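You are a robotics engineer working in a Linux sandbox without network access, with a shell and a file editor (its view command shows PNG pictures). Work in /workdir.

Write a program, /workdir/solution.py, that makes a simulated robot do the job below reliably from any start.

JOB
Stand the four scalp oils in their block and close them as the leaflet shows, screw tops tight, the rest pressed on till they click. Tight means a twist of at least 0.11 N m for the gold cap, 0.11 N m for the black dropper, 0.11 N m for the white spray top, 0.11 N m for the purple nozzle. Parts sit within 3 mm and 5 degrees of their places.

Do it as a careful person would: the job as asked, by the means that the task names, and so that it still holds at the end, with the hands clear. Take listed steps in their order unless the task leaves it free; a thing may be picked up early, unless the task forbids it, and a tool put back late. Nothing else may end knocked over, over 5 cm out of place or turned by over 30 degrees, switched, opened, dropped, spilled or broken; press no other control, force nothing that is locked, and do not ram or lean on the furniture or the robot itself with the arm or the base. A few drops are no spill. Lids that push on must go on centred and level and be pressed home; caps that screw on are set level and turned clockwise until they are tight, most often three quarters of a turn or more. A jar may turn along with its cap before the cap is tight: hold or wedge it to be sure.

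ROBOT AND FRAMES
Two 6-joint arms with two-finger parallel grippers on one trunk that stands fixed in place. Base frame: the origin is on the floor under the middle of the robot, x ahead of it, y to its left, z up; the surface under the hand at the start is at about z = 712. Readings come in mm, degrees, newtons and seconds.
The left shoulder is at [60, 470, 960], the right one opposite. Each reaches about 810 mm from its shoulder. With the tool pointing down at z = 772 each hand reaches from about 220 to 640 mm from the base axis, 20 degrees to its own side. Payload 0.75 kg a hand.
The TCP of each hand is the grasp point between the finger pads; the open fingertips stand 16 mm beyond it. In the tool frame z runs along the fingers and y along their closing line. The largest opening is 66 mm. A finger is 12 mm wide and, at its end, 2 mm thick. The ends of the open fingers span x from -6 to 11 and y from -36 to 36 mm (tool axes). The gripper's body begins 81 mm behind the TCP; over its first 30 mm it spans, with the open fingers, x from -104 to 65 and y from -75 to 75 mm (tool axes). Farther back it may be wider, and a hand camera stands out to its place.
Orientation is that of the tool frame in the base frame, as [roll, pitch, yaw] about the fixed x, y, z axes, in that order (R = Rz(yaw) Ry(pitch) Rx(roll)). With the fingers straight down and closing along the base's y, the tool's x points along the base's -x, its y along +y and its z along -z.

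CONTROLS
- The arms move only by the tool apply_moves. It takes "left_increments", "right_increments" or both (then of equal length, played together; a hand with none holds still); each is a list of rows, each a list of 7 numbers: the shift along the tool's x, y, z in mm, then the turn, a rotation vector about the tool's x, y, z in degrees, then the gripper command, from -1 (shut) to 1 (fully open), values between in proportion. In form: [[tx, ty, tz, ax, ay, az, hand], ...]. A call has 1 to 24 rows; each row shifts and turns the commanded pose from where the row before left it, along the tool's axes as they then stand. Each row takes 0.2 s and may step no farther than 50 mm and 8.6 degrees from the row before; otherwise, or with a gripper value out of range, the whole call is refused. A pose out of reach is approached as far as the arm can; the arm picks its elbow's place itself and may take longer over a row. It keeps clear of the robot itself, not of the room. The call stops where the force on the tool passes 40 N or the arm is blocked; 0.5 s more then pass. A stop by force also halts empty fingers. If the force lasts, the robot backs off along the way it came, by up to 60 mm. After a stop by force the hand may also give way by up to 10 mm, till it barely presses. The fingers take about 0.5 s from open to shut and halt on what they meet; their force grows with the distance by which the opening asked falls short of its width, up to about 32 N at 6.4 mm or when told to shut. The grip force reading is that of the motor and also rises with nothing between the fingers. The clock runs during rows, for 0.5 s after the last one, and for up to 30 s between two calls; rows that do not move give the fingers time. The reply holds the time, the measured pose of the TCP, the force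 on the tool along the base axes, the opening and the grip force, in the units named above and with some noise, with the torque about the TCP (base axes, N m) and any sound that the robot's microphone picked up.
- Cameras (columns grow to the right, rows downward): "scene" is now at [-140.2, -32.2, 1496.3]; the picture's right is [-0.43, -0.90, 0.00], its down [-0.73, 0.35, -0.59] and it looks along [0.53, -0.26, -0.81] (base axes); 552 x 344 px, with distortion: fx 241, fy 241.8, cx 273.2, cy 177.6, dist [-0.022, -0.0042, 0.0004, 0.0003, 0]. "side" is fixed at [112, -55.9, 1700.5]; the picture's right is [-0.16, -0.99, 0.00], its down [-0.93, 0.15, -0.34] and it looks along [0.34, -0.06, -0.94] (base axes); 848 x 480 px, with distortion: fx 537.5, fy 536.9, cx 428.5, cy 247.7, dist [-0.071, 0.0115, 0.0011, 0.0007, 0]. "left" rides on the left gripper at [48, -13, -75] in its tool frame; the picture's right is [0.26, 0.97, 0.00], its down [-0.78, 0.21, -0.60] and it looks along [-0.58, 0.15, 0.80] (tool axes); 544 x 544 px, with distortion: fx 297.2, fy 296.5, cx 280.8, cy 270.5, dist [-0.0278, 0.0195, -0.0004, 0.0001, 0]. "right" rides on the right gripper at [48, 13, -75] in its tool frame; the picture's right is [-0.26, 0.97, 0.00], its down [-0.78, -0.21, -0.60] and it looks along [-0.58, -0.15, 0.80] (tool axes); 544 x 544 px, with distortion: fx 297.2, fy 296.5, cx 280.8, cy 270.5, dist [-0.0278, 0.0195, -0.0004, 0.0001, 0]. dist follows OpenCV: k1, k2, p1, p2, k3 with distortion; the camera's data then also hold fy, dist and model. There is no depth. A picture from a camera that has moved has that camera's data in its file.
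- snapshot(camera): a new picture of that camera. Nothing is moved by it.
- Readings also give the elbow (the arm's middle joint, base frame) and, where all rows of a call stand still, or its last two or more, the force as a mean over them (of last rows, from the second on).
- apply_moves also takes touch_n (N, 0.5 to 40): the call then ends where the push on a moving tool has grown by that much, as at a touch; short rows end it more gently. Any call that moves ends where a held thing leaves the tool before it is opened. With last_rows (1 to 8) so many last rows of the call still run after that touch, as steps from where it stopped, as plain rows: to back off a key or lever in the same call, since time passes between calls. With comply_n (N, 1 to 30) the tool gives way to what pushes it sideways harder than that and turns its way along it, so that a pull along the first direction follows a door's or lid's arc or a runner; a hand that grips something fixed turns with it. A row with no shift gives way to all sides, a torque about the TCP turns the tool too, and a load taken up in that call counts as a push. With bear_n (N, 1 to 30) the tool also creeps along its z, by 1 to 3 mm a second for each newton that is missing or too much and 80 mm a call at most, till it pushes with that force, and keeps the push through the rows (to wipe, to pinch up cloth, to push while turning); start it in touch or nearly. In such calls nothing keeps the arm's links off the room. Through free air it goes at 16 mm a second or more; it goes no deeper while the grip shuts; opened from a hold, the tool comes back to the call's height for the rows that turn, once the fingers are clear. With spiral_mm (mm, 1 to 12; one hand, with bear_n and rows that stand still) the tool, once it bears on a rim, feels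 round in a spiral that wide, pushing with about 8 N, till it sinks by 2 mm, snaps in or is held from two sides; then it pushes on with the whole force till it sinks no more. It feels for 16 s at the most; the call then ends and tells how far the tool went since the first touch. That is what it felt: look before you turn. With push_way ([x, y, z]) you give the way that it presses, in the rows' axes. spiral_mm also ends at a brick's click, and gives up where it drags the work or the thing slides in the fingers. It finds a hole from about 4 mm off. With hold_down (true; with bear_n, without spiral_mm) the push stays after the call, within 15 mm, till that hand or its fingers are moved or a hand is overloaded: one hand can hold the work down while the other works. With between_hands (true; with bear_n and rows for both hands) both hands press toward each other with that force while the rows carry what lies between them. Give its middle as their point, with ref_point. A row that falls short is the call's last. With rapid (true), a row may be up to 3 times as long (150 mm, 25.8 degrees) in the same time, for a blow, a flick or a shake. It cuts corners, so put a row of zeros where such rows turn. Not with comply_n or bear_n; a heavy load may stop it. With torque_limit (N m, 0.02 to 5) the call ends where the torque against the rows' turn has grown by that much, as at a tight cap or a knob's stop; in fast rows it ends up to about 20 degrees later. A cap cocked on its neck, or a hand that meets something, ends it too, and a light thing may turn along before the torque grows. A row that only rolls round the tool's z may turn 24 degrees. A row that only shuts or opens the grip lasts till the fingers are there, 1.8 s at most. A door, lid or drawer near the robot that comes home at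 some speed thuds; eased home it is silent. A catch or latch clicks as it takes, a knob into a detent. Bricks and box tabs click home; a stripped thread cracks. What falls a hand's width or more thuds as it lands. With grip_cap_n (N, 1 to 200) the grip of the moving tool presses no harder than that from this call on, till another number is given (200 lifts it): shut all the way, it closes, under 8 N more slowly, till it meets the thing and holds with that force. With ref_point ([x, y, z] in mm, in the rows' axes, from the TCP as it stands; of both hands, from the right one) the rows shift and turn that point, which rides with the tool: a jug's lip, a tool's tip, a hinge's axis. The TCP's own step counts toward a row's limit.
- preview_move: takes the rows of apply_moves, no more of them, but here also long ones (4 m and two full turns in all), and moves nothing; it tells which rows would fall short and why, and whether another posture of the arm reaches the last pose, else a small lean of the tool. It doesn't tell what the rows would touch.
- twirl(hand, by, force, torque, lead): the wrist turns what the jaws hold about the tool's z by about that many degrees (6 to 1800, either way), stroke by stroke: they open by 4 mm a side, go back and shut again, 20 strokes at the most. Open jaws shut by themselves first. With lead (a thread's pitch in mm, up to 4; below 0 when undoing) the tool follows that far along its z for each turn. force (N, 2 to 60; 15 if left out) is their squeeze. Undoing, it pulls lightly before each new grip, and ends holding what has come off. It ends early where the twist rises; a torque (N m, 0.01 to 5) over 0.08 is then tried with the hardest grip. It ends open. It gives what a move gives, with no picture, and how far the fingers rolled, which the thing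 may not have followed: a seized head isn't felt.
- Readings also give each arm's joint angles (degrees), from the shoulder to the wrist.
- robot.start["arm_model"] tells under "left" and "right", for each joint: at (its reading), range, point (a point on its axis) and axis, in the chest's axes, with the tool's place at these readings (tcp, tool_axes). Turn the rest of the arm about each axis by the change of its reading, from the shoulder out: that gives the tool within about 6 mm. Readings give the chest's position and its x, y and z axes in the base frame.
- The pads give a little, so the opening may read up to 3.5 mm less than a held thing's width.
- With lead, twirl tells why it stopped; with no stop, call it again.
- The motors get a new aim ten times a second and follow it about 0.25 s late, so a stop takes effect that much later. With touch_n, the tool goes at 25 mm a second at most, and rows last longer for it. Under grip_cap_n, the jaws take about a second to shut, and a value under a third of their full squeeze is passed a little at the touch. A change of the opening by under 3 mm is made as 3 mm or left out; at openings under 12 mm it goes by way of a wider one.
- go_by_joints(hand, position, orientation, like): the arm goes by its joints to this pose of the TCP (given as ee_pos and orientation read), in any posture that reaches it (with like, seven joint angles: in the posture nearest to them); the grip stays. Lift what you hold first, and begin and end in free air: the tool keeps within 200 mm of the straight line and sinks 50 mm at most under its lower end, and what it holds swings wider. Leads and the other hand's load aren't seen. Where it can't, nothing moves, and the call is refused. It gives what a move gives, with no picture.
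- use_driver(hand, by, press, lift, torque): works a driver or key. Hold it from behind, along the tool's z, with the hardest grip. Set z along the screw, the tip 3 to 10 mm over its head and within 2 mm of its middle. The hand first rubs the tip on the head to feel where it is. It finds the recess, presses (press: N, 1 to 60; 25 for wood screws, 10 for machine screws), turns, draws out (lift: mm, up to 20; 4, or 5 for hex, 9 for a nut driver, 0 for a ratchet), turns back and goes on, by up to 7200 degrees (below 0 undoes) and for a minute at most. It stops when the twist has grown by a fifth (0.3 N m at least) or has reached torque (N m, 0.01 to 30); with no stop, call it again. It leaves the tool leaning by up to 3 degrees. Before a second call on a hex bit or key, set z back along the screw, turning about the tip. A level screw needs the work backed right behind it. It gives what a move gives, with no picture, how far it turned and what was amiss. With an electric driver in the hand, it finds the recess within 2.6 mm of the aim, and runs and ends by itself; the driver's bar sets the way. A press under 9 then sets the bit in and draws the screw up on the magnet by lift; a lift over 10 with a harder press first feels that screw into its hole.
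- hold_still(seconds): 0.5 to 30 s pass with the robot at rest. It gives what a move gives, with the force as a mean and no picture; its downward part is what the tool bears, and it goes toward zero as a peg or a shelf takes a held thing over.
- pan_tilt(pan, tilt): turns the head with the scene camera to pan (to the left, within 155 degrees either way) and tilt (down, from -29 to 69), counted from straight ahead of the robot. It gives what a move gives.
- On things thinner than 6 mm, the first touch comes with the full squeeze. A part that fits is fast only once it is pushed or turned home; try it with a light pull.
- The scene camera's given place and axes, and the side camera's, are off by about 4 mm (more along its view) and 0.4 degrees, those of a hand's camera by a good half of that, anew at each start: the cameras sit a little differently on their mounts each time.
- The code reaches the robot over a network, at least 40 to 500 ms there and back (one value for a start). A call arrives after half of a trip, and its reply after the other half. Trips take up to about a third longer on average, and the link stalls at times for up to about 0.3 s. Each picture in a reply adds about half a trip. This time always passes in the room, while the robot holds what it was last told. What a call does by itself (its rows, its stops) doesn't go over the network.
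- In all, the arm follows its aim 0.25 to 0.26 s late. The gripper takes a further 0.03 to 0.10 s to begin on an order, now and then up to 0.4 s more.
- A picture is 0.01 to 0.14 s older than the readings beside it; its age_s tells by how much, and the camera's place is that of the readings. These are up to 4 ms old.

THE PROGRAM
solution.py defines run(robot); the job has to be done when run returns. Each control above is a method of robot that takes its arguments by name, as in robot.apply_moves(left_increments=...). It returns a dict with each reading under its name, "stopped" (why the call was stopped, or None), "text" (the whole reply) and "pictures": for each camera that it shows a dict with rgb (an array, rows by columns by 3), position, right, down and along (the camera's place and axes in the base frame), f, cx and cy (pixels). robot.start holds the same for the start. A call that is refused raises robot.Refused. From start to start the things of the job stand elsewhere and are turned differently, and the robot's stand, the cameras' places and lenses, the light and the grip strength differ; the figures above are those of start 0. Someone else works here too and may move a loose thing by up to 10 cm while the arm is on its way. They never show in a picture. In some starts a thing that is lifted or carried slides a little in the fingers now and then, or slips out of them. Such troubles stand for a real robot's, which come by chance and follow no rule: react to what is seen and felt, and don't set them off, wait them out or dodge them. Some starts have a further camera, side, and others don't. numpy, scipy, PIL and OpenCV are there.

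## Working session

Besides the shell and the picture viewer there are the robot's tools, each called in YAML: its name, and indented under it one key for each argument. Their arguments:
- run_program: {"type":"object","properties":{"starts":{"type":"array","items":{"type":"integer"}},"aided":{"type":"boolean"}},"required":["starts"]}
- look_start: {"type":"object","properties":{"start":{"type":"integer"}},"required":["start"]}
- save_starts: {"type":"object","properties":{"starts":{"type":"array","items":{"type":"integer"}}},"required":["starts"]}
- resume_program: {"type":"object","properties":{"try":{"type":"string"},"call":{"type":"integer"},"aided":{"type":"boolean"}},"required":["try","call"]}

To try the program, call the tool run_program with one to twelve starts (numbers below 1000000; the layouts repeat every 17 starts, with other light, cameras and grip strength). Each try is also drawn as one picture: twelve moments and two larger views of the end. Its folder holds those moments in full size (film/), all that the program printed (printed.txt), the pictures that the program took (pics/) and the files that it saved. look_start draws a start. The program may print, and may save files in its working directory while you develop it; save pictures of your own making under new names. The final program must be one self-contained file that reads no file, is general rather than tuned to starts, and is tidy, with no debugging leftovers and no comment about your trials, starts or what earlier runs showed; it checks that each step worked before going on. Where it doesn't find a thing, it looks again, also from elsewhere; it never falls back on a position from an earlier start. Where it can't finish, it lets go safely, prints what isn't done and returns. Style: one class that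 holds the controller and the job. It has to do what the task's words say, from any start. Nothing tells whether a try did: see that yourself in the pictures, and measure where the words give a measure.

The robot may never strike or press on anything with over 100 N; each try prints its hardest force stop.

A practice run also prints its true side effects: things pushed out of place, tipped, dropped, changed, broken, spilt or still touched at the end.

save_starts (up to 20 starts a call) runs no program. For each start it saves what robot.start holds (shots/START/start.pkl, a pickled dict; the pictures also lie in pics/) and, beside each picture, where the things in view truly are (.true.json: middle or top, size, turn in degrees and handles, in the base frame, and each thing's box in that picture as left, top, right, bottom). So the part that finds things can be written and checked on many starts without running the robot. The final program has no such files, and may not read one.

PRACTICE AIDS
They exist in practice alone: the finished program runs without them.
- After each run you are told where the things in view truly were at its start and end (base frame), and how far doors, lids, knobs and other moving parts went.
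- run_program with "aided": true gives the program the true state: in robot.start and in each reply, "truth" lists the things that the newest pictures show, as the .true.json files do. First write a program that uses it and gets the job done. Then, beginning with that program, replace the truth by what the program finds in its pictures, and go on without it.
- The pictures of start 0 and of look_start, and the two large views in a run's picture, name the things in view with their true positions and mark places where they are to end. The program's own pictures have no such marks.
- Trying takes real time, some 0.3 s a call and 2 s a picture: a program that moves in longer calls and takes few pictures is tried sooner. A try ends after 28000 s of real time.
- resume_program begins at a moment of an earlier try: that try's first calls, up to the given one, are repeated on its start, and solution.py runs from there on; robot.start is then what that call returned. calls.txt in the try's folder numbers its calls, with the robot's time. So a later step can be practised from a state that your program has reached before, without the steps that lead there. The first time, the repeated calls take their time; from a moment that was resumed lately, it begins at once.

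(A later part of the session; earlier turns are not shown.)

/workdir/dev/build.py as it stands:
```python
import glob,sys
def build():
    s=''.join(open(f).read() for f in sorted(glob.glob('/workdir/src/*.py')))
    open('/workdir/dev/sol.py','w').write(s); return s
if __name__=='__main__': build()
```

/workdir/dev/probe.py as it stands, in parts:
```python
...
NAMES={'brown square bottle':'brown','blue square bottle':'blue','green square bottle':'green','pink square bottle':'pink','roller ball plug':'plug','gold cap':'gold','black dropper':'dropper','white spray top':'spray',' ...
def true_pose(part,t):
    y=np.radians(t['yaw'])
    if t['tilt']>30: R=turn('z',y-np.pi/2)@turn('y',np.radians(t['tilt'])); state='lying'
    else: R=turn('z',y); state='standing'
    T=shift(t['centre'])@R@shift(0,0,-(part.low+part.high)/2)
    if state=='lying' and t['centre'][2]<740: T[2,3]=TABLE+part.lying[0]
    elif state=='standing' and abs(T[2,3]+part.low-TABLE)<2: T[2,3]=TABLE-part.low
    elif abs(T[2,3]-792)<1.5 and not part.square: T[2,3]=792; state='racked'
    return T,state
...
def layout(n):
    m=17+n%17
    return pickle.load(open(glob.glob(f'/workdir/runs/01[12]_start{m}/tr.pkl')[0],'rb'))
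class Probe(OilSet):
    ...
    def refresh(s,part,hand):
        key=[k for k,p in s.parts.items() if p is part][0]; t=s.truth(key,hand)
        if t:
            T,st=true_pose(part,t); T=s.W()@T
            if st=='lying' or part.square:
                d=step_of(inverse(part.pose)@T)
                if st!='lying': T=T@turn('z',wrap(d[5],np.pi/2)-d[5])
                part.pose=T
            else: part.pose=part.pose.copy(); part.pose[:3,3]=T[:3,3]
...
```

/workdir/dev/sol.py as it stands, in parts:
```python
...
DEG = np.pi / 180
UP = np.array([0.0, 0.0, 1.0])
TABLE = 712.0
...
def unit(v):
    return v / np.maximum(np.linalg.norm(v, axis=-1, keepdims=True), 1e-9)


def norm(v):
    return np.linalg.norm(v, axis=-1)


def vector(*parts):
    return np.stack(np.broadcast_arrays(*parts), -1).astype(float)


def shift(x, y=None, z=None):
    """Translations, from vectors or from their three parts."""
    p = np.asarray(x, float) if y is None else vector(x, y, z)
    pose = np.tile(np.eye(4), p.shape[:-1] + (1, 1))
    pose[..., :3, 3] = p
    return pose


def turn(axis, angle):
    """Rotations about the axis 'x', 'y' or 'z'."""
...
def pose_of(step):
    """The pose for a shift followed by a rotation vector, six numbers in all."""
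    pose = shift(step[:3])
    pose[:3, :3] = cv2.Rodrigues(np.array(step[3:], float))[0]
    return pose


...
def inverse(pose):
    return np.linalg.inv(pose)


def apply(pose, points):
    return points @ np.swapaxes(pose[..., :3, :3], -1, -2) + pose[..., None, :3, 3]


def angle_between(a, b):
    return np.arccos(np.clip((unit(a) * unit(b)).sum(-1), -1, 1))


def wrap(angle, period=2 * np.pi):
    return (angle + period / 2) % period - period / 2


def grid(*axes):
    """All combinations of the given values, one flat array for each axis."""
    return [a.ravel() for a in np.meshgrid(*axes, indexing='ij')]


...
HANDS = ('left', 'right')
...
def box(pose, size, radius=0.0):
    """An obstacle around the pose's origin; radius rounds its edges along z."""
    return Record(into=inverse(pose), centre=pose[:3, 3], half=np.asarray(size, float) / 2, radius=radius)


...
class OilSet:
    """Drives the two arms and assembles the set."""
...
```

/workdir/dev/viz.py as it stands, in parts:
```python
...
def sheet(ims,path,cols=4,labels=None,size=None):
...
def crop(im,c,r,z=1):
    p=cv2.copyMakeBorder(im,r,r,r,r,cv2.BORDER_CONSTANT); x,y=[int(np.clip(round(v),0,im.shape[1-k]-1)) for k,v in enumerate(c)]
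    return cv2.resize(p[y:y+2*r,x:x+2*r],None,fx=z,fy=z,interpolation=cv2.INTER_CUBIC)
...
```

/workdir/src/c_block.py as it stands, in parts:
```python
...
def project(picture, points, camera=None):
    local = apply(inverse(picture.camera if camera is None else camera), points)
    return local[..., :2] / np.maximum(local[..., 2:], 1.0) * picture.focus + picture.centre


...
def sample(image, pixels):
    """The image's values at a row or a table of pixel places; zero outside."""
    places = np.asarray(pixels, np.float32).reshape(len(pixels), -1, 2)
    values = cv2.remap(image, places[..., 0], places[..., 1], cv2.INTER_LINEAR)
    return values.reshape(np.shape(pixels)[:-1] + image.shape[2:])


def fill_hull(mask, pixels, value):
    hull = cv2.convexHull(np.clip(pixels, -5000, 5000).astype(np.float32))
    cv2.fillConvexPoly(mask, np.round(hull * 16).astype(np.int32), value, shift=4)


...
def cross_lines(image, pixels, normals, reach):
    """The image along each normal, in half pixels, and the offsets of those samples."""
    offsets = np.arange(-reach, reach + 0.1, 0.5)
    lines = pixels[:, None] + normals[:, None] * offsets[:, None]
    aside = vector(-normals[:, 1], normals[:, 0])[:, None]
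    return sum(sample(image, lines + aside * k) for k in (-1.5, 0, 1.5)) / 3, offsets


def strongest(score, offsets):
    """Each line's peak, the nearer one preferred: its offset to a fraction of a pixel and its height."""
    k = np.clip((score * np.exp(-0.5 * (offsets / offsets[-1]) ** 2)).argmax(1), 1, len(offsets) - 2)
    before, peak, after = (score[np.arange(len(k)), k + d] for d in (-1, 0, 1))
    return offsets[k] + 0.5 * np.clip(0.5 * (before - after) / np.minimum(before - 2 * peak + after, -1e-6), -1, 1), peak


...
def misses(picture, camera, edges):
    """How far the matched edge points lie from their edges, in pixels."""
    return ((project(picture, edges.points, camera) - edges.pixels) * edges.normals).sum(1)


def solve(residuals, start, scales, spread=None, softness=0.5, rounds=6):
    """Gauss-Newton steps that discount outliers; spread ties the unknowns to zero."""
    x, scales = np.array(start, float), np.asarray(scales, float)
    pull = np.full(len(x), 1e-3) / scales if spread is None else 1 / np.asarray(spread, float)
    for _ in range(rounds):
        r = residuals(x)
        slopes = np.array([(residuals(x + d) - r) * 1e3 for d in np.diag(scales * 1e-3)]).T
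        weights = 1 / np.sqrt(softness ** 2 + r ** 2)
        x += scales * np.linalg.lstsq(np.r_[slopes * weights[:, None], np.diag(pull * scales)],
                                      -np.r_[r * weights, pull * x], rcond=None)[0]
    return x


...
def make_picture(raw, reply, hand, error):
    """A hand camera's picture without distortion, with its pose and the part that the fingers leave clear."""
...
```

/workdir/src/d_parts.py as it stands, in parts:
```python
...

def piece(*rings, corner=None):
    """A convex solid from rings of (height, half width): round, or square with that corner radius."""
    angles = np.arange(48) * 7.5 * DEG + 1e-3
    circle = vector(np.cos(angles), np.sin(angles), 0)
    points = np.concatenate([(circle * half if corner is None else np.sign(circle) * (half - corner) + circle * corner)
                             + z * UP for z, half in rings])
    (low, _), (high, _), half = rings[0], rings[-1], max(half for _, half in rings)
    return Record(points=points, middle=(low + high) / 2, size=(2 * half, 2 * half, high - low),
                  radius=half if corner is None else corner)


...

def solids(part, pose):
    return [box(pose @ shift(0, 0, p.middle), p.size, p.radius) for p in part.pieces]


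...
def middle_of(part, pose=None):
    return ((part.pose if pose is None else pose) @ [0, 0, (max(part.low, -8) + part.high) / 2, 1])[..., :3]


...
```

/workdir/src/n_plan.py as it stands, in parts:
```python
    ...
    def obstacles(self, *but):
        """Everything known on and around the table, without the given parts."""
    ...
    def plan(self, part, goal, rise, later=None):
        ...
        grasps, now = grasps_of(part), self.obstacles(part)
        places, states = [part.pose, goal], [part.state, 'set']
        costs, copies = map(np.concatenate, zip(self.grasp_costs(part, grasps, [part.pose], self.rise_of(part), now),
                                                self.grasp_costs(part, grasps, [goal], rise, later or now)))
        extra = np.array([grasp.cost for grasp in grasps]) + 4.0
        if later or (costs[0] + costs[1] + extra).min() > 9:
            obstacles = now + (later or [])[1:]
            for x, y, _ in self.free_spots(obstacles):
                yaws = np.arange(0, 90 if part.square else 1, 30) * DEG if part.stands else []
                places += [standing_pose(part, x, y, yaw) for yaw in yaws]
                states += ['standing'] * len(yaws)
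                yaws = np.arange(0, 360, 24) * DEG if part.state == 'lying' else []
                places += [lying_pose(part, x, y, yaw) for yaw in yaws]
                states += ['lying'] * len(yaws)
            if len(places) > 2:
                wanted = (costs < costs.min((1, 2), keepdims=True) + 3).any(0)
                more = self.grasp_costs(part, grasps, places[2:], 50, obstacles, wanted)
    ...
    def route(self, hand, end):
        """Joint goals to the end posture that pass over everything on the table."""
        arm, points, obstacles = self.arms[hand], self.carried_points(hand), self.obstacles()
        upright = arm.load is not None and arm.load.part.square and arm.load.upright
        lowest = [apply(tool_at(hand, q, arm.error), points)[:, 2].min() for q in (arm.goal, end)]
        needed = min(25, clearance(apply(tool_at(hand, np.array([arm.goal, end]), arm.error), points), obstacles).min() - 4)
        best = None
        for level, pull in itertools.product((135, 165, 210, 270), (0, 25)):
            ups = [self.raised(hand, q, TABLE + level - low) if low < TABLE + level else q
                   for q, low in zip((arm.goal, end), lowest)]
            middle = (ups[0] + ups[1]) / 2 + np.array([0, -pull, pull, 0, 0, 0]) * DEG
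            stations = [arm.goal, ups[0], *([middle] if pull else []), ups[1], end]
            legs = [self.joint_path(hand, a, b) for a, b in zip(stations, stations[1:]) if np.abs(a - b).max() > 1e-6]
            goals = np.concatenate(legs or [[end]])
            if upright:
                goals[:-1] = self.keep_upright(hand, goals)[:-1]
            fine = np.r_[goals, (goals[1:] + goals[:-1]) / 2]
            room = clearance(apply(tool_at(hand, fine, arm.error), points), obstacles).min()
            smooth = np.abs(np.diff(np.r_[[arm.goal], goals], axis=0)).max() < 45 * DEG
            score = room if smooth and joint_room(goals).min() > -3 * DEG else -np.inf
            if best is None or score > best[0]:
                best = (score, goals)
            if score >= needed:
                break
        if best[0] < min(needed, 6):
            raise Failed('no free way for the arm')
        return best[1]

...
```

```bash
cd /workdir && cat > src/e_finding.py <<'E'


# ---------------------------------------------------------------- finding parts in pictures

# Log colours beside the table's (brightness, red over green, green over blue): how common, mean, Cholesky factor.
COLOURS = {
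    'table': (30, (0.00, 0.00, 0.01), (0.22, -0.02, 0.02, -0.03, 0.03, 0.04)),
    'white': (8, (0.07, -0.06, -0.13), (0.28, -0.01, 0.02, -0.02, 0.03, 0.04)),
    'black': (4, (-1.25, -0.06, -0.19), (0.34, -0.05, 0.06, -0.05, 0.04, 0.08)),
    'wood': (3, (-0.58, 0.15, -0.07), (0.26, -0.06, 0.06, -0.11, 0.08, 0.08)),
    'brown': (1.5, (-0.77, 0.33, 0.44), (0.30, -0.04, 0.06, -0.08, 0.14, 0.13)),
    'blue': (1, (-0.75, -0.22, -0.73), (0.30, 0.00, 0.13, 0.05, 0.12, 0.10)),
    'green': (1, (-0.79, -0.51, 0.31), (0.30, 0.02, 0.16, -0.07, -0.05, 0.08)),
    'pink': (1, (-0.37, 0.43, -0.31), (0.28, -0.06, 0.08, -0.02, -0.05, 0.07)),
    'gold': (1.5, (-0.45, 0.16, 0.69), (0.40, -0.09, 0.05, -0.21, 0.08, 0.17)),
    'cover': (1, (0.10, -0.18, -0.12), (0.25, -0.03, 0.03, -0.04, 0.02, 0.04)),
    'tip': (1, (-0.52, 0.81, -0.11), (0.32, -0.10, 0.12, -0.06, 0.02, 0.09)),
    'nozzle': (1, (-0.49, 0.17, -0.76), (0.40, -0.04, 0.06, 0.02, -0.04, 0.10)),
}


def colour_shares(picture, table):
    """For each colour, how likely each pixel is to show it."""
    logs = np.log(cv2.GaussianBlur(picture.rgb, (0, 0), 0.6) + np.float32(10)) - np.log(table + 10).astype(np.float32)
    tones = logs.reshape(-1, 3) @ np.float32([[1 / 3, 1, 0], [1 / 3, -1, 1], [1 / 3, 0, -1]])
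    odds = {}
    for name, (weight, mean, factor) in COLOURS.items():
        root = np.zeros((3, 3), np.float32)
        root[np.tril_indices(3)] = factor
        off = (tones - np.float32(mean)) @ inverse(root).T
        odds[name] = weight / np.prod(np.diag(root)) / (1 + np.einsum('ij,ij->i', off, off) / 7) ** 5
    total = sum(odds.values()) / 255
    return {name: (odd / total).astype(np.uint8).reshape(picture.clear.shape) for name, odd in odds.items()}


def likeness(picture, part):
    """How much each pixel looks like the part, from 0 to 1."""
    return sum(picture.shares[name] * np.float32(weight / 255) for name, weight in part.colours.items())


def hidden(points, eye, obstacles):
    """Which points the obstacles hide from the eye."""
    if not obstacles:
        return np.zeros(len(points), bool)
    into, half = np.array([o.into for o in obstacles]), np.array([o.half - 0.5 for o in obstacles])[:, None]
    start = apply(into, points + unit(eye - points) * 2)
    way = apply(into, eye[None]) - start + 1e-9
    ends = np.array([(-half - start) / way, (half - start) / way])
    return (np.maximum(ends.min(0).max(-1), 0) < np.minimum(ends.max(0).min(-1), 1)).any(0)


def outline(picture, part, pose, obstacles):
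    """Points on the part's silhouette, in its own frame, with their pixels and normals and which are in sight."""
    mask, rows = np.zeros(picture.clear.shape, np.uint8), []
    for solid in part.pieces:
        pixels = project(picture, apply(pose, solid.points))
        fill_hull(mask, pixels, 255)
        ring = cv2.convexHull(pixels.astype(np.float32), returnPoints=False)[:, 0]
        ring = np.r_[ring, ring[0]]
        sides = np.diff(pixels[ring], axis=0)
        run = np.cumsum(np.r_[0, norm(sides) + 1e-6])
        marks = np.interp(np.arange(0.5, run[-1], max(2.0, run[-1] / 110)), run, np.arange(len(run)))
        k, share = marks.astype(int), (marks % 1)[:, None]
        rows.append(np.c_[solid.points[ring[k]] * (1 - share) + solid.points[ring[k + 1]] * share,
                          unit(vector(sides[k, 1], -sides[k, 0]))])
    points, normals = np.split(np.concatenate(rows), [3], axis=1)
    pixels = project(picture, apply(pose, points))
    outer = sample(mask, pixels + normals * 2.2) < 60
    points, pixels, normals = points[outer], pixels[outer], normals[outer]
    clear = np.pad(np.ones(np.subtract(mask.shape, 6), np.float32), 3) if part.state == 'held' else picture.clear
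    seen = (sample(clear, pixels) > 0.99) & ~hidden(apply(pose, points), picture.camera[:3, 3], obstacles)
    return Record(points=points[seen], pixels=pixels[seen], normals=normals[seen], share=seen.mean() if len(seen) else 0)


def match_outline(picture, like, edges, reach):
    """Moves the silhouette's points to where the part's colour ends in a sharp edge; weights tell how clearly."""
    inside, offsets = cross_lines(like, edges.pixels, edges.normals, reach + 3)
    values, _ = cross_lines(picture.lab, edges.pixels, edges.normals, reach + 3)
    sums = np.cumsum(inside, 1)
    step = np.maximum(sums[:, 5:-7] - sums[:, :-12] - sums[:, 11:-1] + sums[:, 6:-6], 0) / 5
    slope, offsets = norm((values[:, 7:-5] - values[:, 5:-7]) * [1, 1.5, 1.5]), offsets[6:-6]
    rough, _ = strongest(step * np.sqrt(slope), offsets)
    nearby = np.abs(offsets - rough[:, None]) < 1.3
    k = np.clip((slope * nearby).argmax(1), 1, len(offsets) - 2)
    before, peak, after = (slope[np.arange(len(k)), k + d] for d in (-1, 0, 1))
    offset = offsets[k] + 0.5 * np.clip(0.5 * (before - after) / np.minimum(before - 2 * peak + after, -1e-6), -1, 1)
    edges.pixels = edges.pixels + edges.normals * offset[:, None]
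    edges.weights = np.clip((step * nearby).max(1) * 3 - 0.3, 0, 1) * np.clip(peak / 3, 0, 1)


def fit_part(pictures, part, pose, spread, obstacles, frame=None, reaches=(9, 5, 3, 2)):
    """Fits the part's silhouette to the pictures. The pose may give by spread along and about the frame's axes.

    Gives the pose, the share of the visible silhouette that fits, and how many whole silhouettes were visible."""
    frame = shift(middle_of(part, pose)) if frame is None else frame
    start, x = inverse(frame) @ pose, np.zeros(6)
    likes = [likeness(picture, part) for picture in pictures]
    for reach in reaches:
        views = [(p, like, outline(p, part, frame @ pose_of(x) @ start, obstacles)) for p, like in zip(pictures, likes)]
        views = [view for view in views if len(view[2].points) > 5]
        if not views:
            return Record(pose=pose, support=0.0, sight=0.0)
        for view in views:
            match_outline(*view, reach)
        weights = np.concatenate([edges.weights for _, _, edges in views])

        def residuals(x):
            back = inverse(frame @ pose_of(x) @ start)
            return np.concatenate([misses(picture, back @ picture.camera, edges) for picture, _, edges in views])

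        x = solve(residuals, x, [1, 1, 1, DEG, DEG, DEG], np.divide(spread, 2.5), reach / 5, 3, weights)
    return Record(pose=frame @ pose_of(x) @ start, support=np.mean(weights * (np.abs(residuals(x)) < 1.2)),
                  sight=sum(edges.share for _, _, edges in views))


def colour_support(pictures, likes, points, obstacles=()):
    """For each point, how much it looks like the part in the pictures that show it."""
    flat, total, count = points.reshape(-1, 3), 0, 0
    for picture, like in zip(pictures, likes):
        column, row = np.clip(project(picture, flat), 0, np.subtract(like.shape[::-1], 1)).round().astype(int).T
        seen = picture.clear[row, column] * ~hidden(flat, picture.camera[:3, 3], obstacles)
        total, count = total + like[row, column] * seen, count + seen
    return ((total + 0.1) / (count + 0.5)).reshape(points.shape[:-1])


def best_views(pictures, point, obstacles, count):
    """The pictures that show the point best, from as unlike directions as can be."""
    ring = point + vector(*grid((-14, 14), (-14, 14)), 0)
    eyes = np.array([picture.camera[:3, 3] for picture in pictures]) - point
    worth = np.array([np.mean(sample(p.clear, project(p, ring)) * ~hidden(ring, p.camera[:3, 3], obstacles)) ** 2
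                      for p in pictures]) / norm(eyes)
    chosen = []
    while len(chosen) < count and worth.max() > 2e-4:
        chosen.append(worth.argmax())
        worth *= np.clip(angle_between(eyes, eyes[chosen[-1]]) / (30 * DEG), 0.3, 1)
        worth[chosen[-1]] = 0
    return [pictures[k] for k in chosen]


ON_TABLE = (30, 30, 0.4, 0.4 * DEG, 0.4 * DEG, 40 * DEG)


def resting_poses(part, state, x, y, level):
    yaws = np.arange(0, part.period if state == 'standing' else 360, 10) * DEG
    return shift(0, 0, level - TABLE) @ (standing_pose if state == 'standing' else lying_pose)(part, x, y, yaws)


def search(pictures, part, spots, obstacles, level=TABLE):
    """Looks for the part resting on the level, at a table of spots; gives the fits, the best first."""
    likes, fits = [likeness(picture, part) for picture in pictures], []
    for state in part.rests:
        core = apply(resting_poses(part, state, 0, 0, level), part.core).mean((0, 1)) * UP
        support = cv2.GaussianBlur(colour_support(pictures, likes, spots + core), (0, 0), 0.8)
        for _ in range(part.tries):
            if support.max() < 0.3:
                break
            spot = spots.reshape(-1, 3)[support.argmax()]
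            support[norm(spots - spot) < 30] = 0
            views = best_views(pictures, spot + core, obstacles, 5)
            if not views:
                continue
            pose, best = None, spot
            for step in (part.stride, 2):
                moves = best + vector(*grid(*[np.arange(-3, 4) * step] * 2), 0)
                poses = (shift(moves)[:, None] @ resting_poses(part, state, 0, 0, level)).reshape(-1, 4, 4)
                fill = colour_support(views, [likeness(p, part) for p in views], apply(poses, part.skin)).mean(1)
                pose, best = poses[fill.argmax()], moves[fill.argmax() // (len(poses) // len(moves))]
            fit = fit_part(views, part, pose, ON_TABLE, obstacles)
            fit.state, fit.fill, fit.views = state, fill.max(), views
            fits.append(fit)
    return sorted(fits, key=lambda fit: -fit.support * min(fit.sight + 0.3, 1))


def mouth_shade(pictures, part, pose, obstacles):
    """How much darker the part's lower end looks than its upper end: its mouth is the darker one."""
    shades = []
    for z, out in ((part.low, -1), (part.high, 1)):
        points = apply(pose, vector(*grid((-1, 0, 1), (-1, 0, 1)), 0) * part.holds[0].width * 0.13 + z * UP)
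        total, count = 0.0, 0.4
        for picture in pictures:
            eye, pixels = picture.camera[:3, 3], project(picture, points)
            facing = max(unit(eye - points[4]) @ pose[:3, 2] * out - 0.25, 0) * 600 / norm(eye - points[4])
            seen = facing * (sample(picture.clear, pixels) * ~hidden(points, eye, obstacles)).min()
            body = np.median(sample(picture.lab[..., 0], project(picture, apply(pose, part.skin))))
            total += seen * np.log((sample(picture.lab[..., 0], pixels).mean() + 5) / (body + 5))
            count += seen
        shades.append(total / count)
    return shades[1] - shades[0]
E
python3 - <<'E'
s=open('src/c_block.py').read()
s=s.replace("def solve(residuals, start, scales, spread=None, softness=0.5, rounds=6):","def solve(residuals, start, scales, spread=None, softness=0.5, rounds=6, trust=1.0):")
s=s.replace("weights = 1 / np.sqrt(softness ** 2 + r ** 2)","weights = np.sqrt(trust / (softness ** 2 + r ** 2))")
open('src/c_block.py','w').write(s)
s=open('src/d_parts.py').read()
a=s.index('def piece'); b=s.index('def solids')
s=s[:a]+'''def piece(*rings, corner=None, longer=0.0, along=0.0):
    """A convex solid from rings of (height, half width): round, or square with that corner radius.

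    A square one may be longer along x, by that much at each end, and shifted along x."""
    angles = np.arange(48) * 7.5 * DEG + 1e-3
    circle = vector(np.cos(angles), np.sin(angles), 0)
    points = np.concatenate([(circle * half if corner is None else np.sign(circle) * (half - corner) + circle * corner)
                             + np.sign(circle) * [longer, 0, 0] + [along, 0, z] for z, half in rings])
    return Record(points=points, middle=(points.min(0) + points.max(0)) / 2, size=np.ptp(points, axis=0),
                  radius=np.ptp(points[:, 1]) / 2 if corner is None else corner)


def hold(width, above, pasts, square=False, headings=(0,), cost=0.0, ends=False):
    """A way to grip a part, by its sides or its ends: the fingertips stay `above` its base and reach `past` its axis."""
    return Record(width=width, above=above, pasts=pasts, square=square, headings=headings, cost=cost, ends=ends)


def by_ends(length, past):
    return hold(length, length / 2, (past,), cost=2.0, ends=True)


def make_part(name, colours, pieces, holds=(), lying=None, rests=('standing', 'lying'), period=1, squeeze=8.0, core=0):
    """A part with its origin on its axis; lying gives the origin's height and the axis' tilt on the table."""
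    points = np.concatenate([p.points for p in pieces])
    skin = np.concatenate([p.middle + (p.points[3::6] - p.middle) * np.maximum(1 - 3 / p.size, 0) for p in pieces
                           if p.size[1] > 6.5])
    return Record(name=name, colours=colours, pieces=pieces, holds=holds, lying=lying, rests=rests, period=period,
                  squeeze=squeeze, points=points[::6], skin=skin, core=pieces[core].middle[None],
                  low=points[:, 2].min(), high=points[:, 2].max(), stride=max(np.ptp(points, axis=0).max() / 12, 3),
                  tries=3, pose=None, state=None)


def make_bottle(name, width, height, neck):
    shoulder, half = height - 14, width / 2
    body = piece((0, half - 1), (1, half), (shoulder - 3, half), (shoulder, half - 3), corner=3)
    holds = [hold(width, shoulder - 24, (9,), square=True),
             hold(neck, shoulder + 2.5, (6,), square=True, headings=range(0, 90, 15), cost=2.5)]
    return make_part(name + ' bottle', {name: 1}, [body, piece((shoulder, neck / 2), (height, neck / 2))], holds,
                     (half, 90), period=90, core=1)


def make_parts():
    return {
        'brown': make_bottle('brown', 27, 80, 18),
        'blue': make_bottle('blue', 34, 80, 18),
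        'green': make_bottle('green', 38, 96, 20),
        'pink': make_bottle('pink', 42, 100, 22),
        'plug': make_part('roller ball plug', {'white': 1, 'cover': 1},
                          [piece((-8, 6), (0, 6)), piece((0, 8), (9, 8), (10.5, 6.5)),
                           piece((10.5, 4.3), (12.7, 3.3), (14, 1.3))],
                          [hold(16, 2, (5,))], (8, 90), core=1),
        'gold': make_part('gold cap', {'gold': 1, 'brown': 0.5}, [piece((0, 12.6), (30, 12.6), (32, 11.5))],
                          [hold(25, 9, (9, 5)), hold(25, 20, (5,), cost=2.0), by_ends(32, 3)], (12.4, 90)),
        'dropper': make_part('black dropper', {'black': 1},
                             [piece((-54, 2), (0, 3)), piece((0, 13), (15, 13), (16, 12)),
                              piece((16, 6.3), (35, 6.8), (43, 3))],
                             [hold(26, 2.5, (7, 4.5)), hold(13.4, 22, (6,), cost=2.5)], (13, 79), ('lying',), core=1),
        'spray': make_part('white spray top', {'white': 1, 'cover': 1},
                           [piece((-68, 1.5), (0, 1.5)), piece((0, 14), (15, 14), (16, 13)), piece((16, 9), (20, 9)),
                            piece((20, 6.8), (35, 6.8), (36, 6))],
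                           [hold(27.5, 2.5, (7, 4.5)), hold(13.6, 22, (6,), cost=2.5)], (14, 80), ('lying',), core=1),
        'cover': make_part('clear spray cover', {'cover': 1}, [piece((0, 12), (23.5, 11.7), (25, 10.5))],
                           [hold(24, 6, (8, 5)), hold(24, 14, (5,), cost=2.0), by_ends(25, 3)], (12, 90), squeeze=4.0),
        'nozzle': make_part('purple nozzle', {'nozzle': 1},
                            [piece((0, 15), (15, 15), (16, 14)), piece((16, 9), (32, 7.3)),
                             piece((32, 3.5), (45, 3.5), (48, 1.5))],
                            [hold(30, 2.5, (7, 4.5))], (19.4, 110)),
        'tip': make_part('red tip cap', {'tip': 1}, [piece((0, 6.8), (20, 6.8), (21, 5.8))],
                         [hold(13.6, 6, (4.5, 3)), by_ends(21, 1)], (6.8, 90)),
    }


def make_stand():
    posts = [piece((6, 22), (74, 22), corner=0.3, longer=-18, along=x) for x in (-81, 81)]
    plates = [piece((74, 22), (80, 22), corner=0.3, longer=63), piece((0, 40), (6, 40), corner=0.3, longer=45)]
    return make_part('dropper stand', {'wood': 1, 'brown': 0.5}, plates + posts, rests=('standing',), period=180)


'''+s[b:]
s=s.replace("box(pose @ shift(0, 0, p.middle), p.size, p.radius)","box(pose @ shift(p.middle), p.size, p.radius)")
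open('src/d_parts.py','w').write(s)
for f in ('src/n_plan.py','dev/probe.py'):
    s=open(f).read()
    s=s.replace("np.arange(0, 90 if part.square else 1, 30) * DEG if part.stands else []","np.arange(0, part.period, 30) * DEG if 'standing' in part.rests else []").replace("arm.load.part.square","arm.load.part.period == 90").replace("not part.square","part.period!=90").replace("or part.square","or part.period==90")
    open(f,'w').write(s)
E
python3 dev/build.py; grep -n "square\b" src/n_plan.py dev/probe.py
cat > dev/off.py <<'E'
from probe import *
st=pickle.load(open('/workdir/shots/0/start.pkl','rb'))
def load(n,every=3):
    L=pickle.load(open(glob.glob(f'/workdir/runs/01[12]_start{n}/log.pkl')[0],'rb')); tr=layout(n)
    s=OilSet(Record(start=st)); s.block=L[-1]['block']; W=s.block@inverse(shift(*tr['marble bottle block']['centre'][:2],746)); s.Wd=W; s.tr=tr
    P=[make_picture(l['raw'],l['reply'],l['hand'],L[-1]['error'][l['hand']]) for l in [l for l in L if l['tag']=='block']+[l for l in L if l['tag']=='survey'][::every]]
    spots=apply(s.block,vector(*grid(np.arange(-220,150,10),np.arange(-370,371,10)),-34))
    for h in HANDS:
        px=[sample(p.rgb,project(p,spots))[sample(p.clear,project(p,spots))>.99] for p in P if p.hand==h]; t=np.median(np.concatenate(px),0)
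        for p in P:
            if p.hand==h: p.shares=colour_shares(p,t)
    return s,P
def draw(p,part,pose,obs=(),r=None,z=3,reach=2):
    e=outline(p,part,pose,list(obs)); px=e.pixels.copy()
    c=project(p,middle_of(part,pose)[None])[0]; r=r or int(np.abs(project(p,apply(pose,part.points))-c).max()+8); z=300/(2*r)
    c=np.clip(c.round(),0,543); im=viz.crop(p.rgb,c,r,z)
    if len(px):
        match_outline(p,likeness(p,part),e,reach)
        for a,b,w in zip(px,e.pixels,e.weights):
            f=lambda a:tuple(int(v) for v in ((a-c+r+.5)*z-.5)*4)
            cv2.circle(im,f(a),4,(0,255,255),-1,cv2.LINE_AA,2)
            if w<.5: cv2.circle(im,f(a),6,(255,0,0),-1,cv2.LINE_AA,2)
    return im
E
cat > tmp/t10.py <<'E'
import sys; sys.path.insert(0,'dev')
from off import *
for n in map(int,sys.argv[1:]):
    t0=time.time(); s,P=load(n); t1=time.time(); spots=apply(s.block,vector(*np.meshgrid(np.arange(-260,260,4),np.arange(-520,420,4)),0))*[1,1,0]; obs=s.obstacles()[-1:]; out=[]; ims=[]
    for k in ['stand','brown','blue','green','pink','gold','cover','nozzle','tip']:
        p=make_stand() if k=='stand' else s.parts[k]; F=search(P,p,spots,obs); t=s.tr[[a for a,b in NAMES.items() if b==k][0] if k!='stand' else 'dropper stand']
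        if k=='stand': T,state=shift(*t['centre'][:2],TABLE)@turn('z',t['yaw']*DEG),'standing'
        else: T,state=true_pose(p,t)
        T=s.Wd@T
        if not F: out.append(k+' NONE'); continue
        f=F[0]; d=middle_of(p,f.pose)-middle_of(p,T); sh=''
        if k in('gold','tip') and f.state=='lying':
            m=mouth_shade(P,p,f.pose,obs); sh=' m%.1f'%abs(m)
            if m<0: f.pose=f.pose@shift(0,0,p.high)@turn('x',np.pi)
        a=wrap(np.arctan2(f.pose[1,2],f.pose[0,2])-np.arctan2(T[1,2],T[0,2])) if state=='lying' else wrap(np.arctan2(f.pose[1,0],f.pose[0,0])-np.arctan2(T[1,0],T[0,0]),p.period*DEG)
        other=max([g.support for g in F if norm(g.pose[:3,3]-f.pose[:3,3])>40]+[0]); alt=max([g.support for g in F if g.state!=f.state]+[0])
        out.append('%s%s %.1f %.0f° s%.2f/%.2f/%.2f%s'%(k[:3],'' if f.state==state else ' STATE',norm(d[:2]),a/DEG,f.support,other,alt,sh))
        ims+=[draw(v,p,f.pose,obs) for v in f.views[:2]]
    print(n,'%.0f+%.0fs'%(t1-t0,time.time()-t1),' | '.join(out)); viz.sheet(ims,f'tmp/f{n}.png',6,size=270)
E
python3 tmp/t10.py 22 17
```

```text
src/n_plan.py:34:                level = slant < (0.1 if way.square else 0.55)
dev/probe.py:2:NAMES={'brown square bottle':'brown','blue square bottle':'blue','green square bottle':'green','pink square bottle':'pink','roller ball plug':'plug','gold cap':'gold','black dropper':'dropper','white spray top':'spray','clear spray cover':'cover','purple nozzle':'nozzle','red tip cap':'tip'}
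22 4+6s sta 27.8 25° s0.07/0.04/0.00 | bro 0.6 -0° s0.63/0.13/0.13 | blu 0.8 -1° s0.59/0.22/0.22 | gre 1.2 -2° s0.67/0.24/0.24 | pin 0.8 0° s0.69/0.12/0.12 | gol 0.2 180° s0.95/0.65/0.65 m0.0 | cov 0.3 0° s0.86/0.15/0.43 | noz 0.4 0° s0.97/0.00/0.22 | tip 0.7 -1° s0.70/0.00/0.30 m0.3
17 3+5s sta 0.4 0° s0.89/0.07/0.00 | bro 0.4 2° s0.45/0.06/0.06 | blu 0.6 -1° s0.54/0.12/0.13 | gre 0.3 0° s0.59/0.10/0.10 | pin 0.2 -0° s0.70/0.21/0.21 | gol 0.3 -0° s0.70/0.27/0.27 m1.2 | cov 0.3 0° s0.91/0.18/0.40 | noz 0.2 1° s0.69/0.00/0.25 | tip 0.4 180° s0.96/0.00/0.33 m0.3
```

```bash
cd /workdir; ls; wc -l src/*.py dev/*.py; cat src/a_geometry.py src/b_gripper.py
```

```text
dev
pics
runs
shots
solution.py
src
start0
tmp
   173 src/a_geometry.py
    58 src/b_gripper.py
   215 src/c_block.py
   142 src/d_parts.py
   188 src/e_finding.py
   181 src/m_robot.py
   188 src/n_plan.py
    52 src/o_act.py
    50 src/p_close.py
    69 dev/ba.py
     5 dev/build.py
    23 dev/cal5.py
    32 dev/dv.py
    38 dev/errfit.py
    28 dev/errfit2.py
    40 dev/fingerfit.py
    75 dev/kin.py
    23 dev/off.py
   106 dev/probe.py
    92 dev/sfm.py
  1247 dev/sol.py
    43 dev/viz.py
  3068 total
"""Stands four scalp oils in their block and closes them as the leaflet shows.

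Lengths are in mm and angles in radians; a pose is a 4 x 4 matrix in the base frame.
"""
import itertools
from types import SimpleNamespace as Record

import cv2
import numpy as np
from scipy.optimize import least_squares
from scipy.spatial.transform import Rotation

DEG = np.pi / 180
UP = np.array([0.0, 0.0, 1.0])
TABLE = 712.0


# ---------------------------------------------------------------- geometry

def unit(v):
    return v / np.maximum(np.linalg.norm(v, axis=-1, keepdims=True), 1e-9)


def norm(v):
    return np.linalg.norm(v, axis=-1)


def vector(*parts):
    return np.stack(np.broadcast_arrays(*parts), -1).astype(float)


def shift(x, y=None, z=None):
    """Translations, from vectors or from their three parts."""
    p = np.asarray(x, float) if y is None else vector(x, y, z)
    pose = np.tile(np.eye(4), p.shape[:-1] + (1, 1))
    pose[..., :3, 3] = p
    return pose


def turn(axis, angle):
    """Rotations about the axis 'x', 'y' or 'z'."""
    i, j = {'x': (1, 2), 'y': (2, 0), 'z': (0, 1)}[axis]
    pose = np.tile(np.eye(4), np.shape(angle) + (1, 1))
    pose[..., i, i] = pose[..., j, j] = np.cos(angle)
    pose[..., j, i] = np.sin(angle)
    pose[..., i, j] = -np.sin(angle)
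    return pose


def pose_of(step):
    """The pose for a shift followed by a rotation vector, six numbers in all."""
    pose = shift(step[:3])
    pose[:3, :3] = cv2.Rodrigues(np.array(step[3:], float))[0]
    return pose


def step_of(pose):
    return np.r_[pose[:3, 3], Rotation.from_matrix(pose[:3, :3]).as_rotvec()]


def inverse(pose):
    return np.linalg.inv(pose)


def apply(pose, points):
    return points @ np.swapaxes(pose[..., :3, :3], -1, -2) + pose[..., None, :3, 3]


def angle_between(a, b):
    return np.arccos(np.clip((unit(a) * unit(b)).sum(-1), -1, 1))


def wrap(angle, period=2 * np.pi):
    return (angle + period / 2) % period - period / 2


def grid(*axes):
    """All combinations of the given values, one flat array for each axis."""
    return [a.ravel() for a in np.meshgrid(*axes, indexing='ij')]


def between(start, end, count):
    """Poses on the straight way from start (left out) to end."""
    spin = step_of(inverse(start) @ end) * [0, 0, 0, 1, 1, 1]
    return np.array([shift((end - start)[:3, 3] * k) @ start @ pose_of(spin * k)
                     for k in np.arange(1, count + 1) / count])


def tool_pose(point, heading, lean=0.0, roll=0.0):
    """Fingers down, their tips swung out along the heading by lean, the hand camera at the back."""
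    return shift(point) @ turn('z', heading) @ turn('y', np.pi - lean) @ turn('z', roll)


# ---------------------------------------------------------------- the arms

HANDS = ('left', 'right')
SIDE = {'left': 1, 'right': -1}
SHOULDER = {hand: np.array([60, 470 * SIDE[hand], 960.0]) for hand in HANDS}
JOINT_SIGN = {'left': np.array([-1, 1, 1, -1, 1, -1]), 'right': np.ones(6)}
UPPER_ARM, ELBOW_OFFSET, FOREARM, HAND_LENGTH = 305.85, 11.227 * DEG, 300.0, 199.75
JOINT_LOW = np.array([-150, -100, 24, -165, 12, -172]) * DEG
JOINT_HIGH = np.array([150, 66, 168, 165, 123, 172]) * DEG
JOINT_GIVE = np.array([0.15, 0.154, 0.144, 0.7, 0.3, 0.7]) * DEG  # per N m
JOINT_FRICTION = np.array([0.15, 0.19, 0.17, 0.11, 0.21, 0.14]) * DEG
GEAR_LOSS = np.array([0.3, 0.58, 0.55, 0.0, 0.2, 0.0])  # friction that grows with the load
CAMERA_MOUNT = {hand: shift(47.7, -12.6 * SIDE[hand], -75.3) @ turn('z', (90 - 14.83 * SIDE[hand]) * DEG)
                @ turn('x', -36.65 * DEG) for hand in HANDS}

# How far an arm may differ from its readings: joint zeros, the arm's foot, the camera's seat.
ERROR_SPREAD = np.r_[[4 * DEG] * 6, [6] * 3, [1 * DEG] * 3, [4] * 3, [0.25 * DEG] * 3]


def joint_frames(q):
    """The frames of the six joints and of the tool, seen from the shoulder."""
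    links = (turn('z', q[..., 0]),
             turn('y', q[..., 1] + ELBOW_OFFSET),
             shift(0, 0, UPPER_ARM) @ turn('y', q[..., 2] - ELBOW_OFFSET - np.pi / 2),
             turn('x', q[..., 3]),
             shift(FOREARM, 0, 0) @ turn('y', q[..., 4]),
             turn('x', q[..., 5]),
             shift(HAND_LENGTH, 0, 0) @ turn('y', np.pi / 2))
    return list(itertools.accumulate(links, np.matmul))


def arm_foot(hand, error):
    return shift(SHOULDER[hand]) @ pose_of(error[6:12])


def tool_at(hand, q, error=np.zeros(18)):
    return arm_foot(hand, error) @ joint_frames(q + error[:6])[-1]


def joints_for(hand, pose, error=np.zeros(18)):
    """The joint readings that put the tool at the pose; the elbow is straight where it is too far."""
    pose = inverse(arm_foot(hand, error)) @ pose
    x, y, z = np.moveaxis(pose[..., :3, 3] - pose[..., :3, 2] * HAND_LENGTH, -1, 0)
    waist = np.arctan2(y, x)
    cosine = (x * x + y * y + z * z - UPPER_ARM ** 2 - FOREARM ** 2) / (2 * UPPER_ARM * FOREARM)
    bend = np.arccos(np.clip(cosine, -1, 1))
    pitch = np.arctan2(np.hypot(x, y), z) - np.arctan2(FOREARM * np.sin(bend), UPPER_ARM + FOREARM * np.cos(bend))
    m = turn('y', np.pi / 2 - pitch - bend) @ turn('z', -waist) @ pose @ turn('y', -np.pi / 2)
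    return vector(waist, pitch - ELBOW_OFFSET, bend + ELBOW_OFFSET, np.arctan2(m[..., 1, 0], -m[..., 2, 0]),
                  np.arccos(np.clip(m[..., 0, 0], -1, 1)), np.arctan2(m[..., 0, 1], m[..., 0, 2])) - error[:6]


def joint_room(q):
    """How far the joints are from the nearest limit; below zero they are beyond it."""
    return np.minimum(q - JOINT_LOW, JOINT_HIGH - q).min(-1)


def jacobian(q):
    """The tool's shift and turn for each joint's turn, a column for each joint."""
    frames = joint_frames(q)
    axes = np.array([frame[:3, k] for frame, k in zip(frames, (2, 1, 1, 0, 1, 0))])
    arms = np.array([(frames[-1] - frame)[:3, 3] for frame in frames[:6]])
    return np.c_[np.cross(axes, arms), axes].T


def gravity_torques(q):
    frames = joint_frames(q)
    weights = ((1, 7.8, (0, 0, 214)), (2, 3.1, (105, 0, 0)), (3, 4.0, (251, 0, 0)),
               (4, 1.1, (47, 0, 0)), (5, 5.9, (100, 0, 10)))
    torques = np.zeros(6)
    for link, weight, centre in weights:
        centre = apply(frames[link], np.array([centre]))[0]
        for j, k in enumerate((2, 1, 1, 0, 1, 0)[:link + 1]):
            torques[j] += np.cross(centre - frames[j][:3, 3], -UP) @ frames[j][:3, k] * weight / 1000
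    return torques


def heading_to(hand, point):
    away = np.asarray(point) - SHOULDER[hand]
    return np.arctan2(away[..., 1], away[..., 0])


# ---------------------------------------------------------------- the gripper and what it may hit

OPEN = 66.0


def box_points(xs, ys, zs, pitch=22):
    """Points on the faces of a box."""
    axes = [np.linspace(low, high, int(np.ceil((high - low) / pitch)) + 1) for low, high in (xs, ys, zs)]
    points = vector(*grid(*axes))
    return points[((points == points.min(0)) | (points == points.max(0))).any(1)]


GRIPPER_BODY = np.concatenate([box_points((-25, 25), (-76, 76), (-97, -73), 26),
                               box_points((38, 65), (-26, 26), (-92, -69), 27),
                               box_points((-112, -60), (-23, 23), (-140, -93), 27),
                               box_points((-27, 27), (-27, 27), (-230, -130), 54)])


def gripper_points(gap):
    """Points on the outside of the gripper, in the tool frame."""
    z = np.array([16, 8, 0, -8, -18, -30, -42, -55, -70])
    levels = (-70, -55, -14, 0, 16)
    back, front, thick = (np.interp(z, levels, v) for v in
                          ((-28, -28, -11, -6, -1.4), (31, 31, 16, 12, 8.4), (30, 27, 14, 8, 1.5)))
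    fingers = [vector(x, side * (gap / 2 + y), z) for side in (-1, 1)
               for x, y in ((back, 0), (front, 0), (back / 2 + 1, thick), (front / 2 + 1, thick))]
    return np.concatenate(fingers + [GRIPPER_BODY])


def box(pose, size, radius=0.0):
    """An obstacle around the pose's origin; radius rounds its edges along z."""
    return Record(into=inverse(pose), centre=pose[:3, 3], half=np.asarray(size, float) / 2, radius=radius)


def clearance(points, obstacles, limit=50.0):
    """The least distance of each set of points from the obstacles, up to the limit."""
    flat = points.reshape(-1, 3)
    least, (x, y, z) = np.full(len(flat), limit), flat.T.copy()
    for thing in obstacles:
        reach = np.abs(thing.into[:3, :3].T) @ thing.half + limit
        near = np.flatnonzero(z < thing.centre[2] + reach[2])
        near = near[(np.abs(x[near] - thing.centre[0]) < reach[0]) & (np.abs(y[near] - thing.centre[1]) < reach[1])]
        if len(near):
            beyond = np.abs(apply(thing.into, flat[near])) - thing.half + [thing.radius, thing.radius, 0]
            aside = norm(np.maximum(beyond[:, :2], 0)) + np.minimum(beyond[:, :2].max(1), 0) - thing.radius
            beyond = vector(aside, beyond[:, 2])
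            least[near] = np.minimum(least[near], norm(np.maximum(beyond, 0)) + np.minimum(beyond.max(1), 0))
    return least.reshape(points.shape[:-1]).min(-1)


def view_poses(hand, target, distances, leans, rolls=range(-180, 180, 30), headings=(0,), above=16):
    """Tool poses from which the hand camera sees the target, that many degrees above its axis."""
    distance, lean, roll, heading = grid(distances, leans, rolls, headings)
    poses = tool_pose(target, heading_to(hand, target) + heading * DEG, lean * DEG, roll * DEG)
    sight = CAMERA_MOUNT[hand] @ turn('x', above * DEG) @ shift(0, 0, distance)
    return poses @ shift(-sight[:, :3, 3])
```

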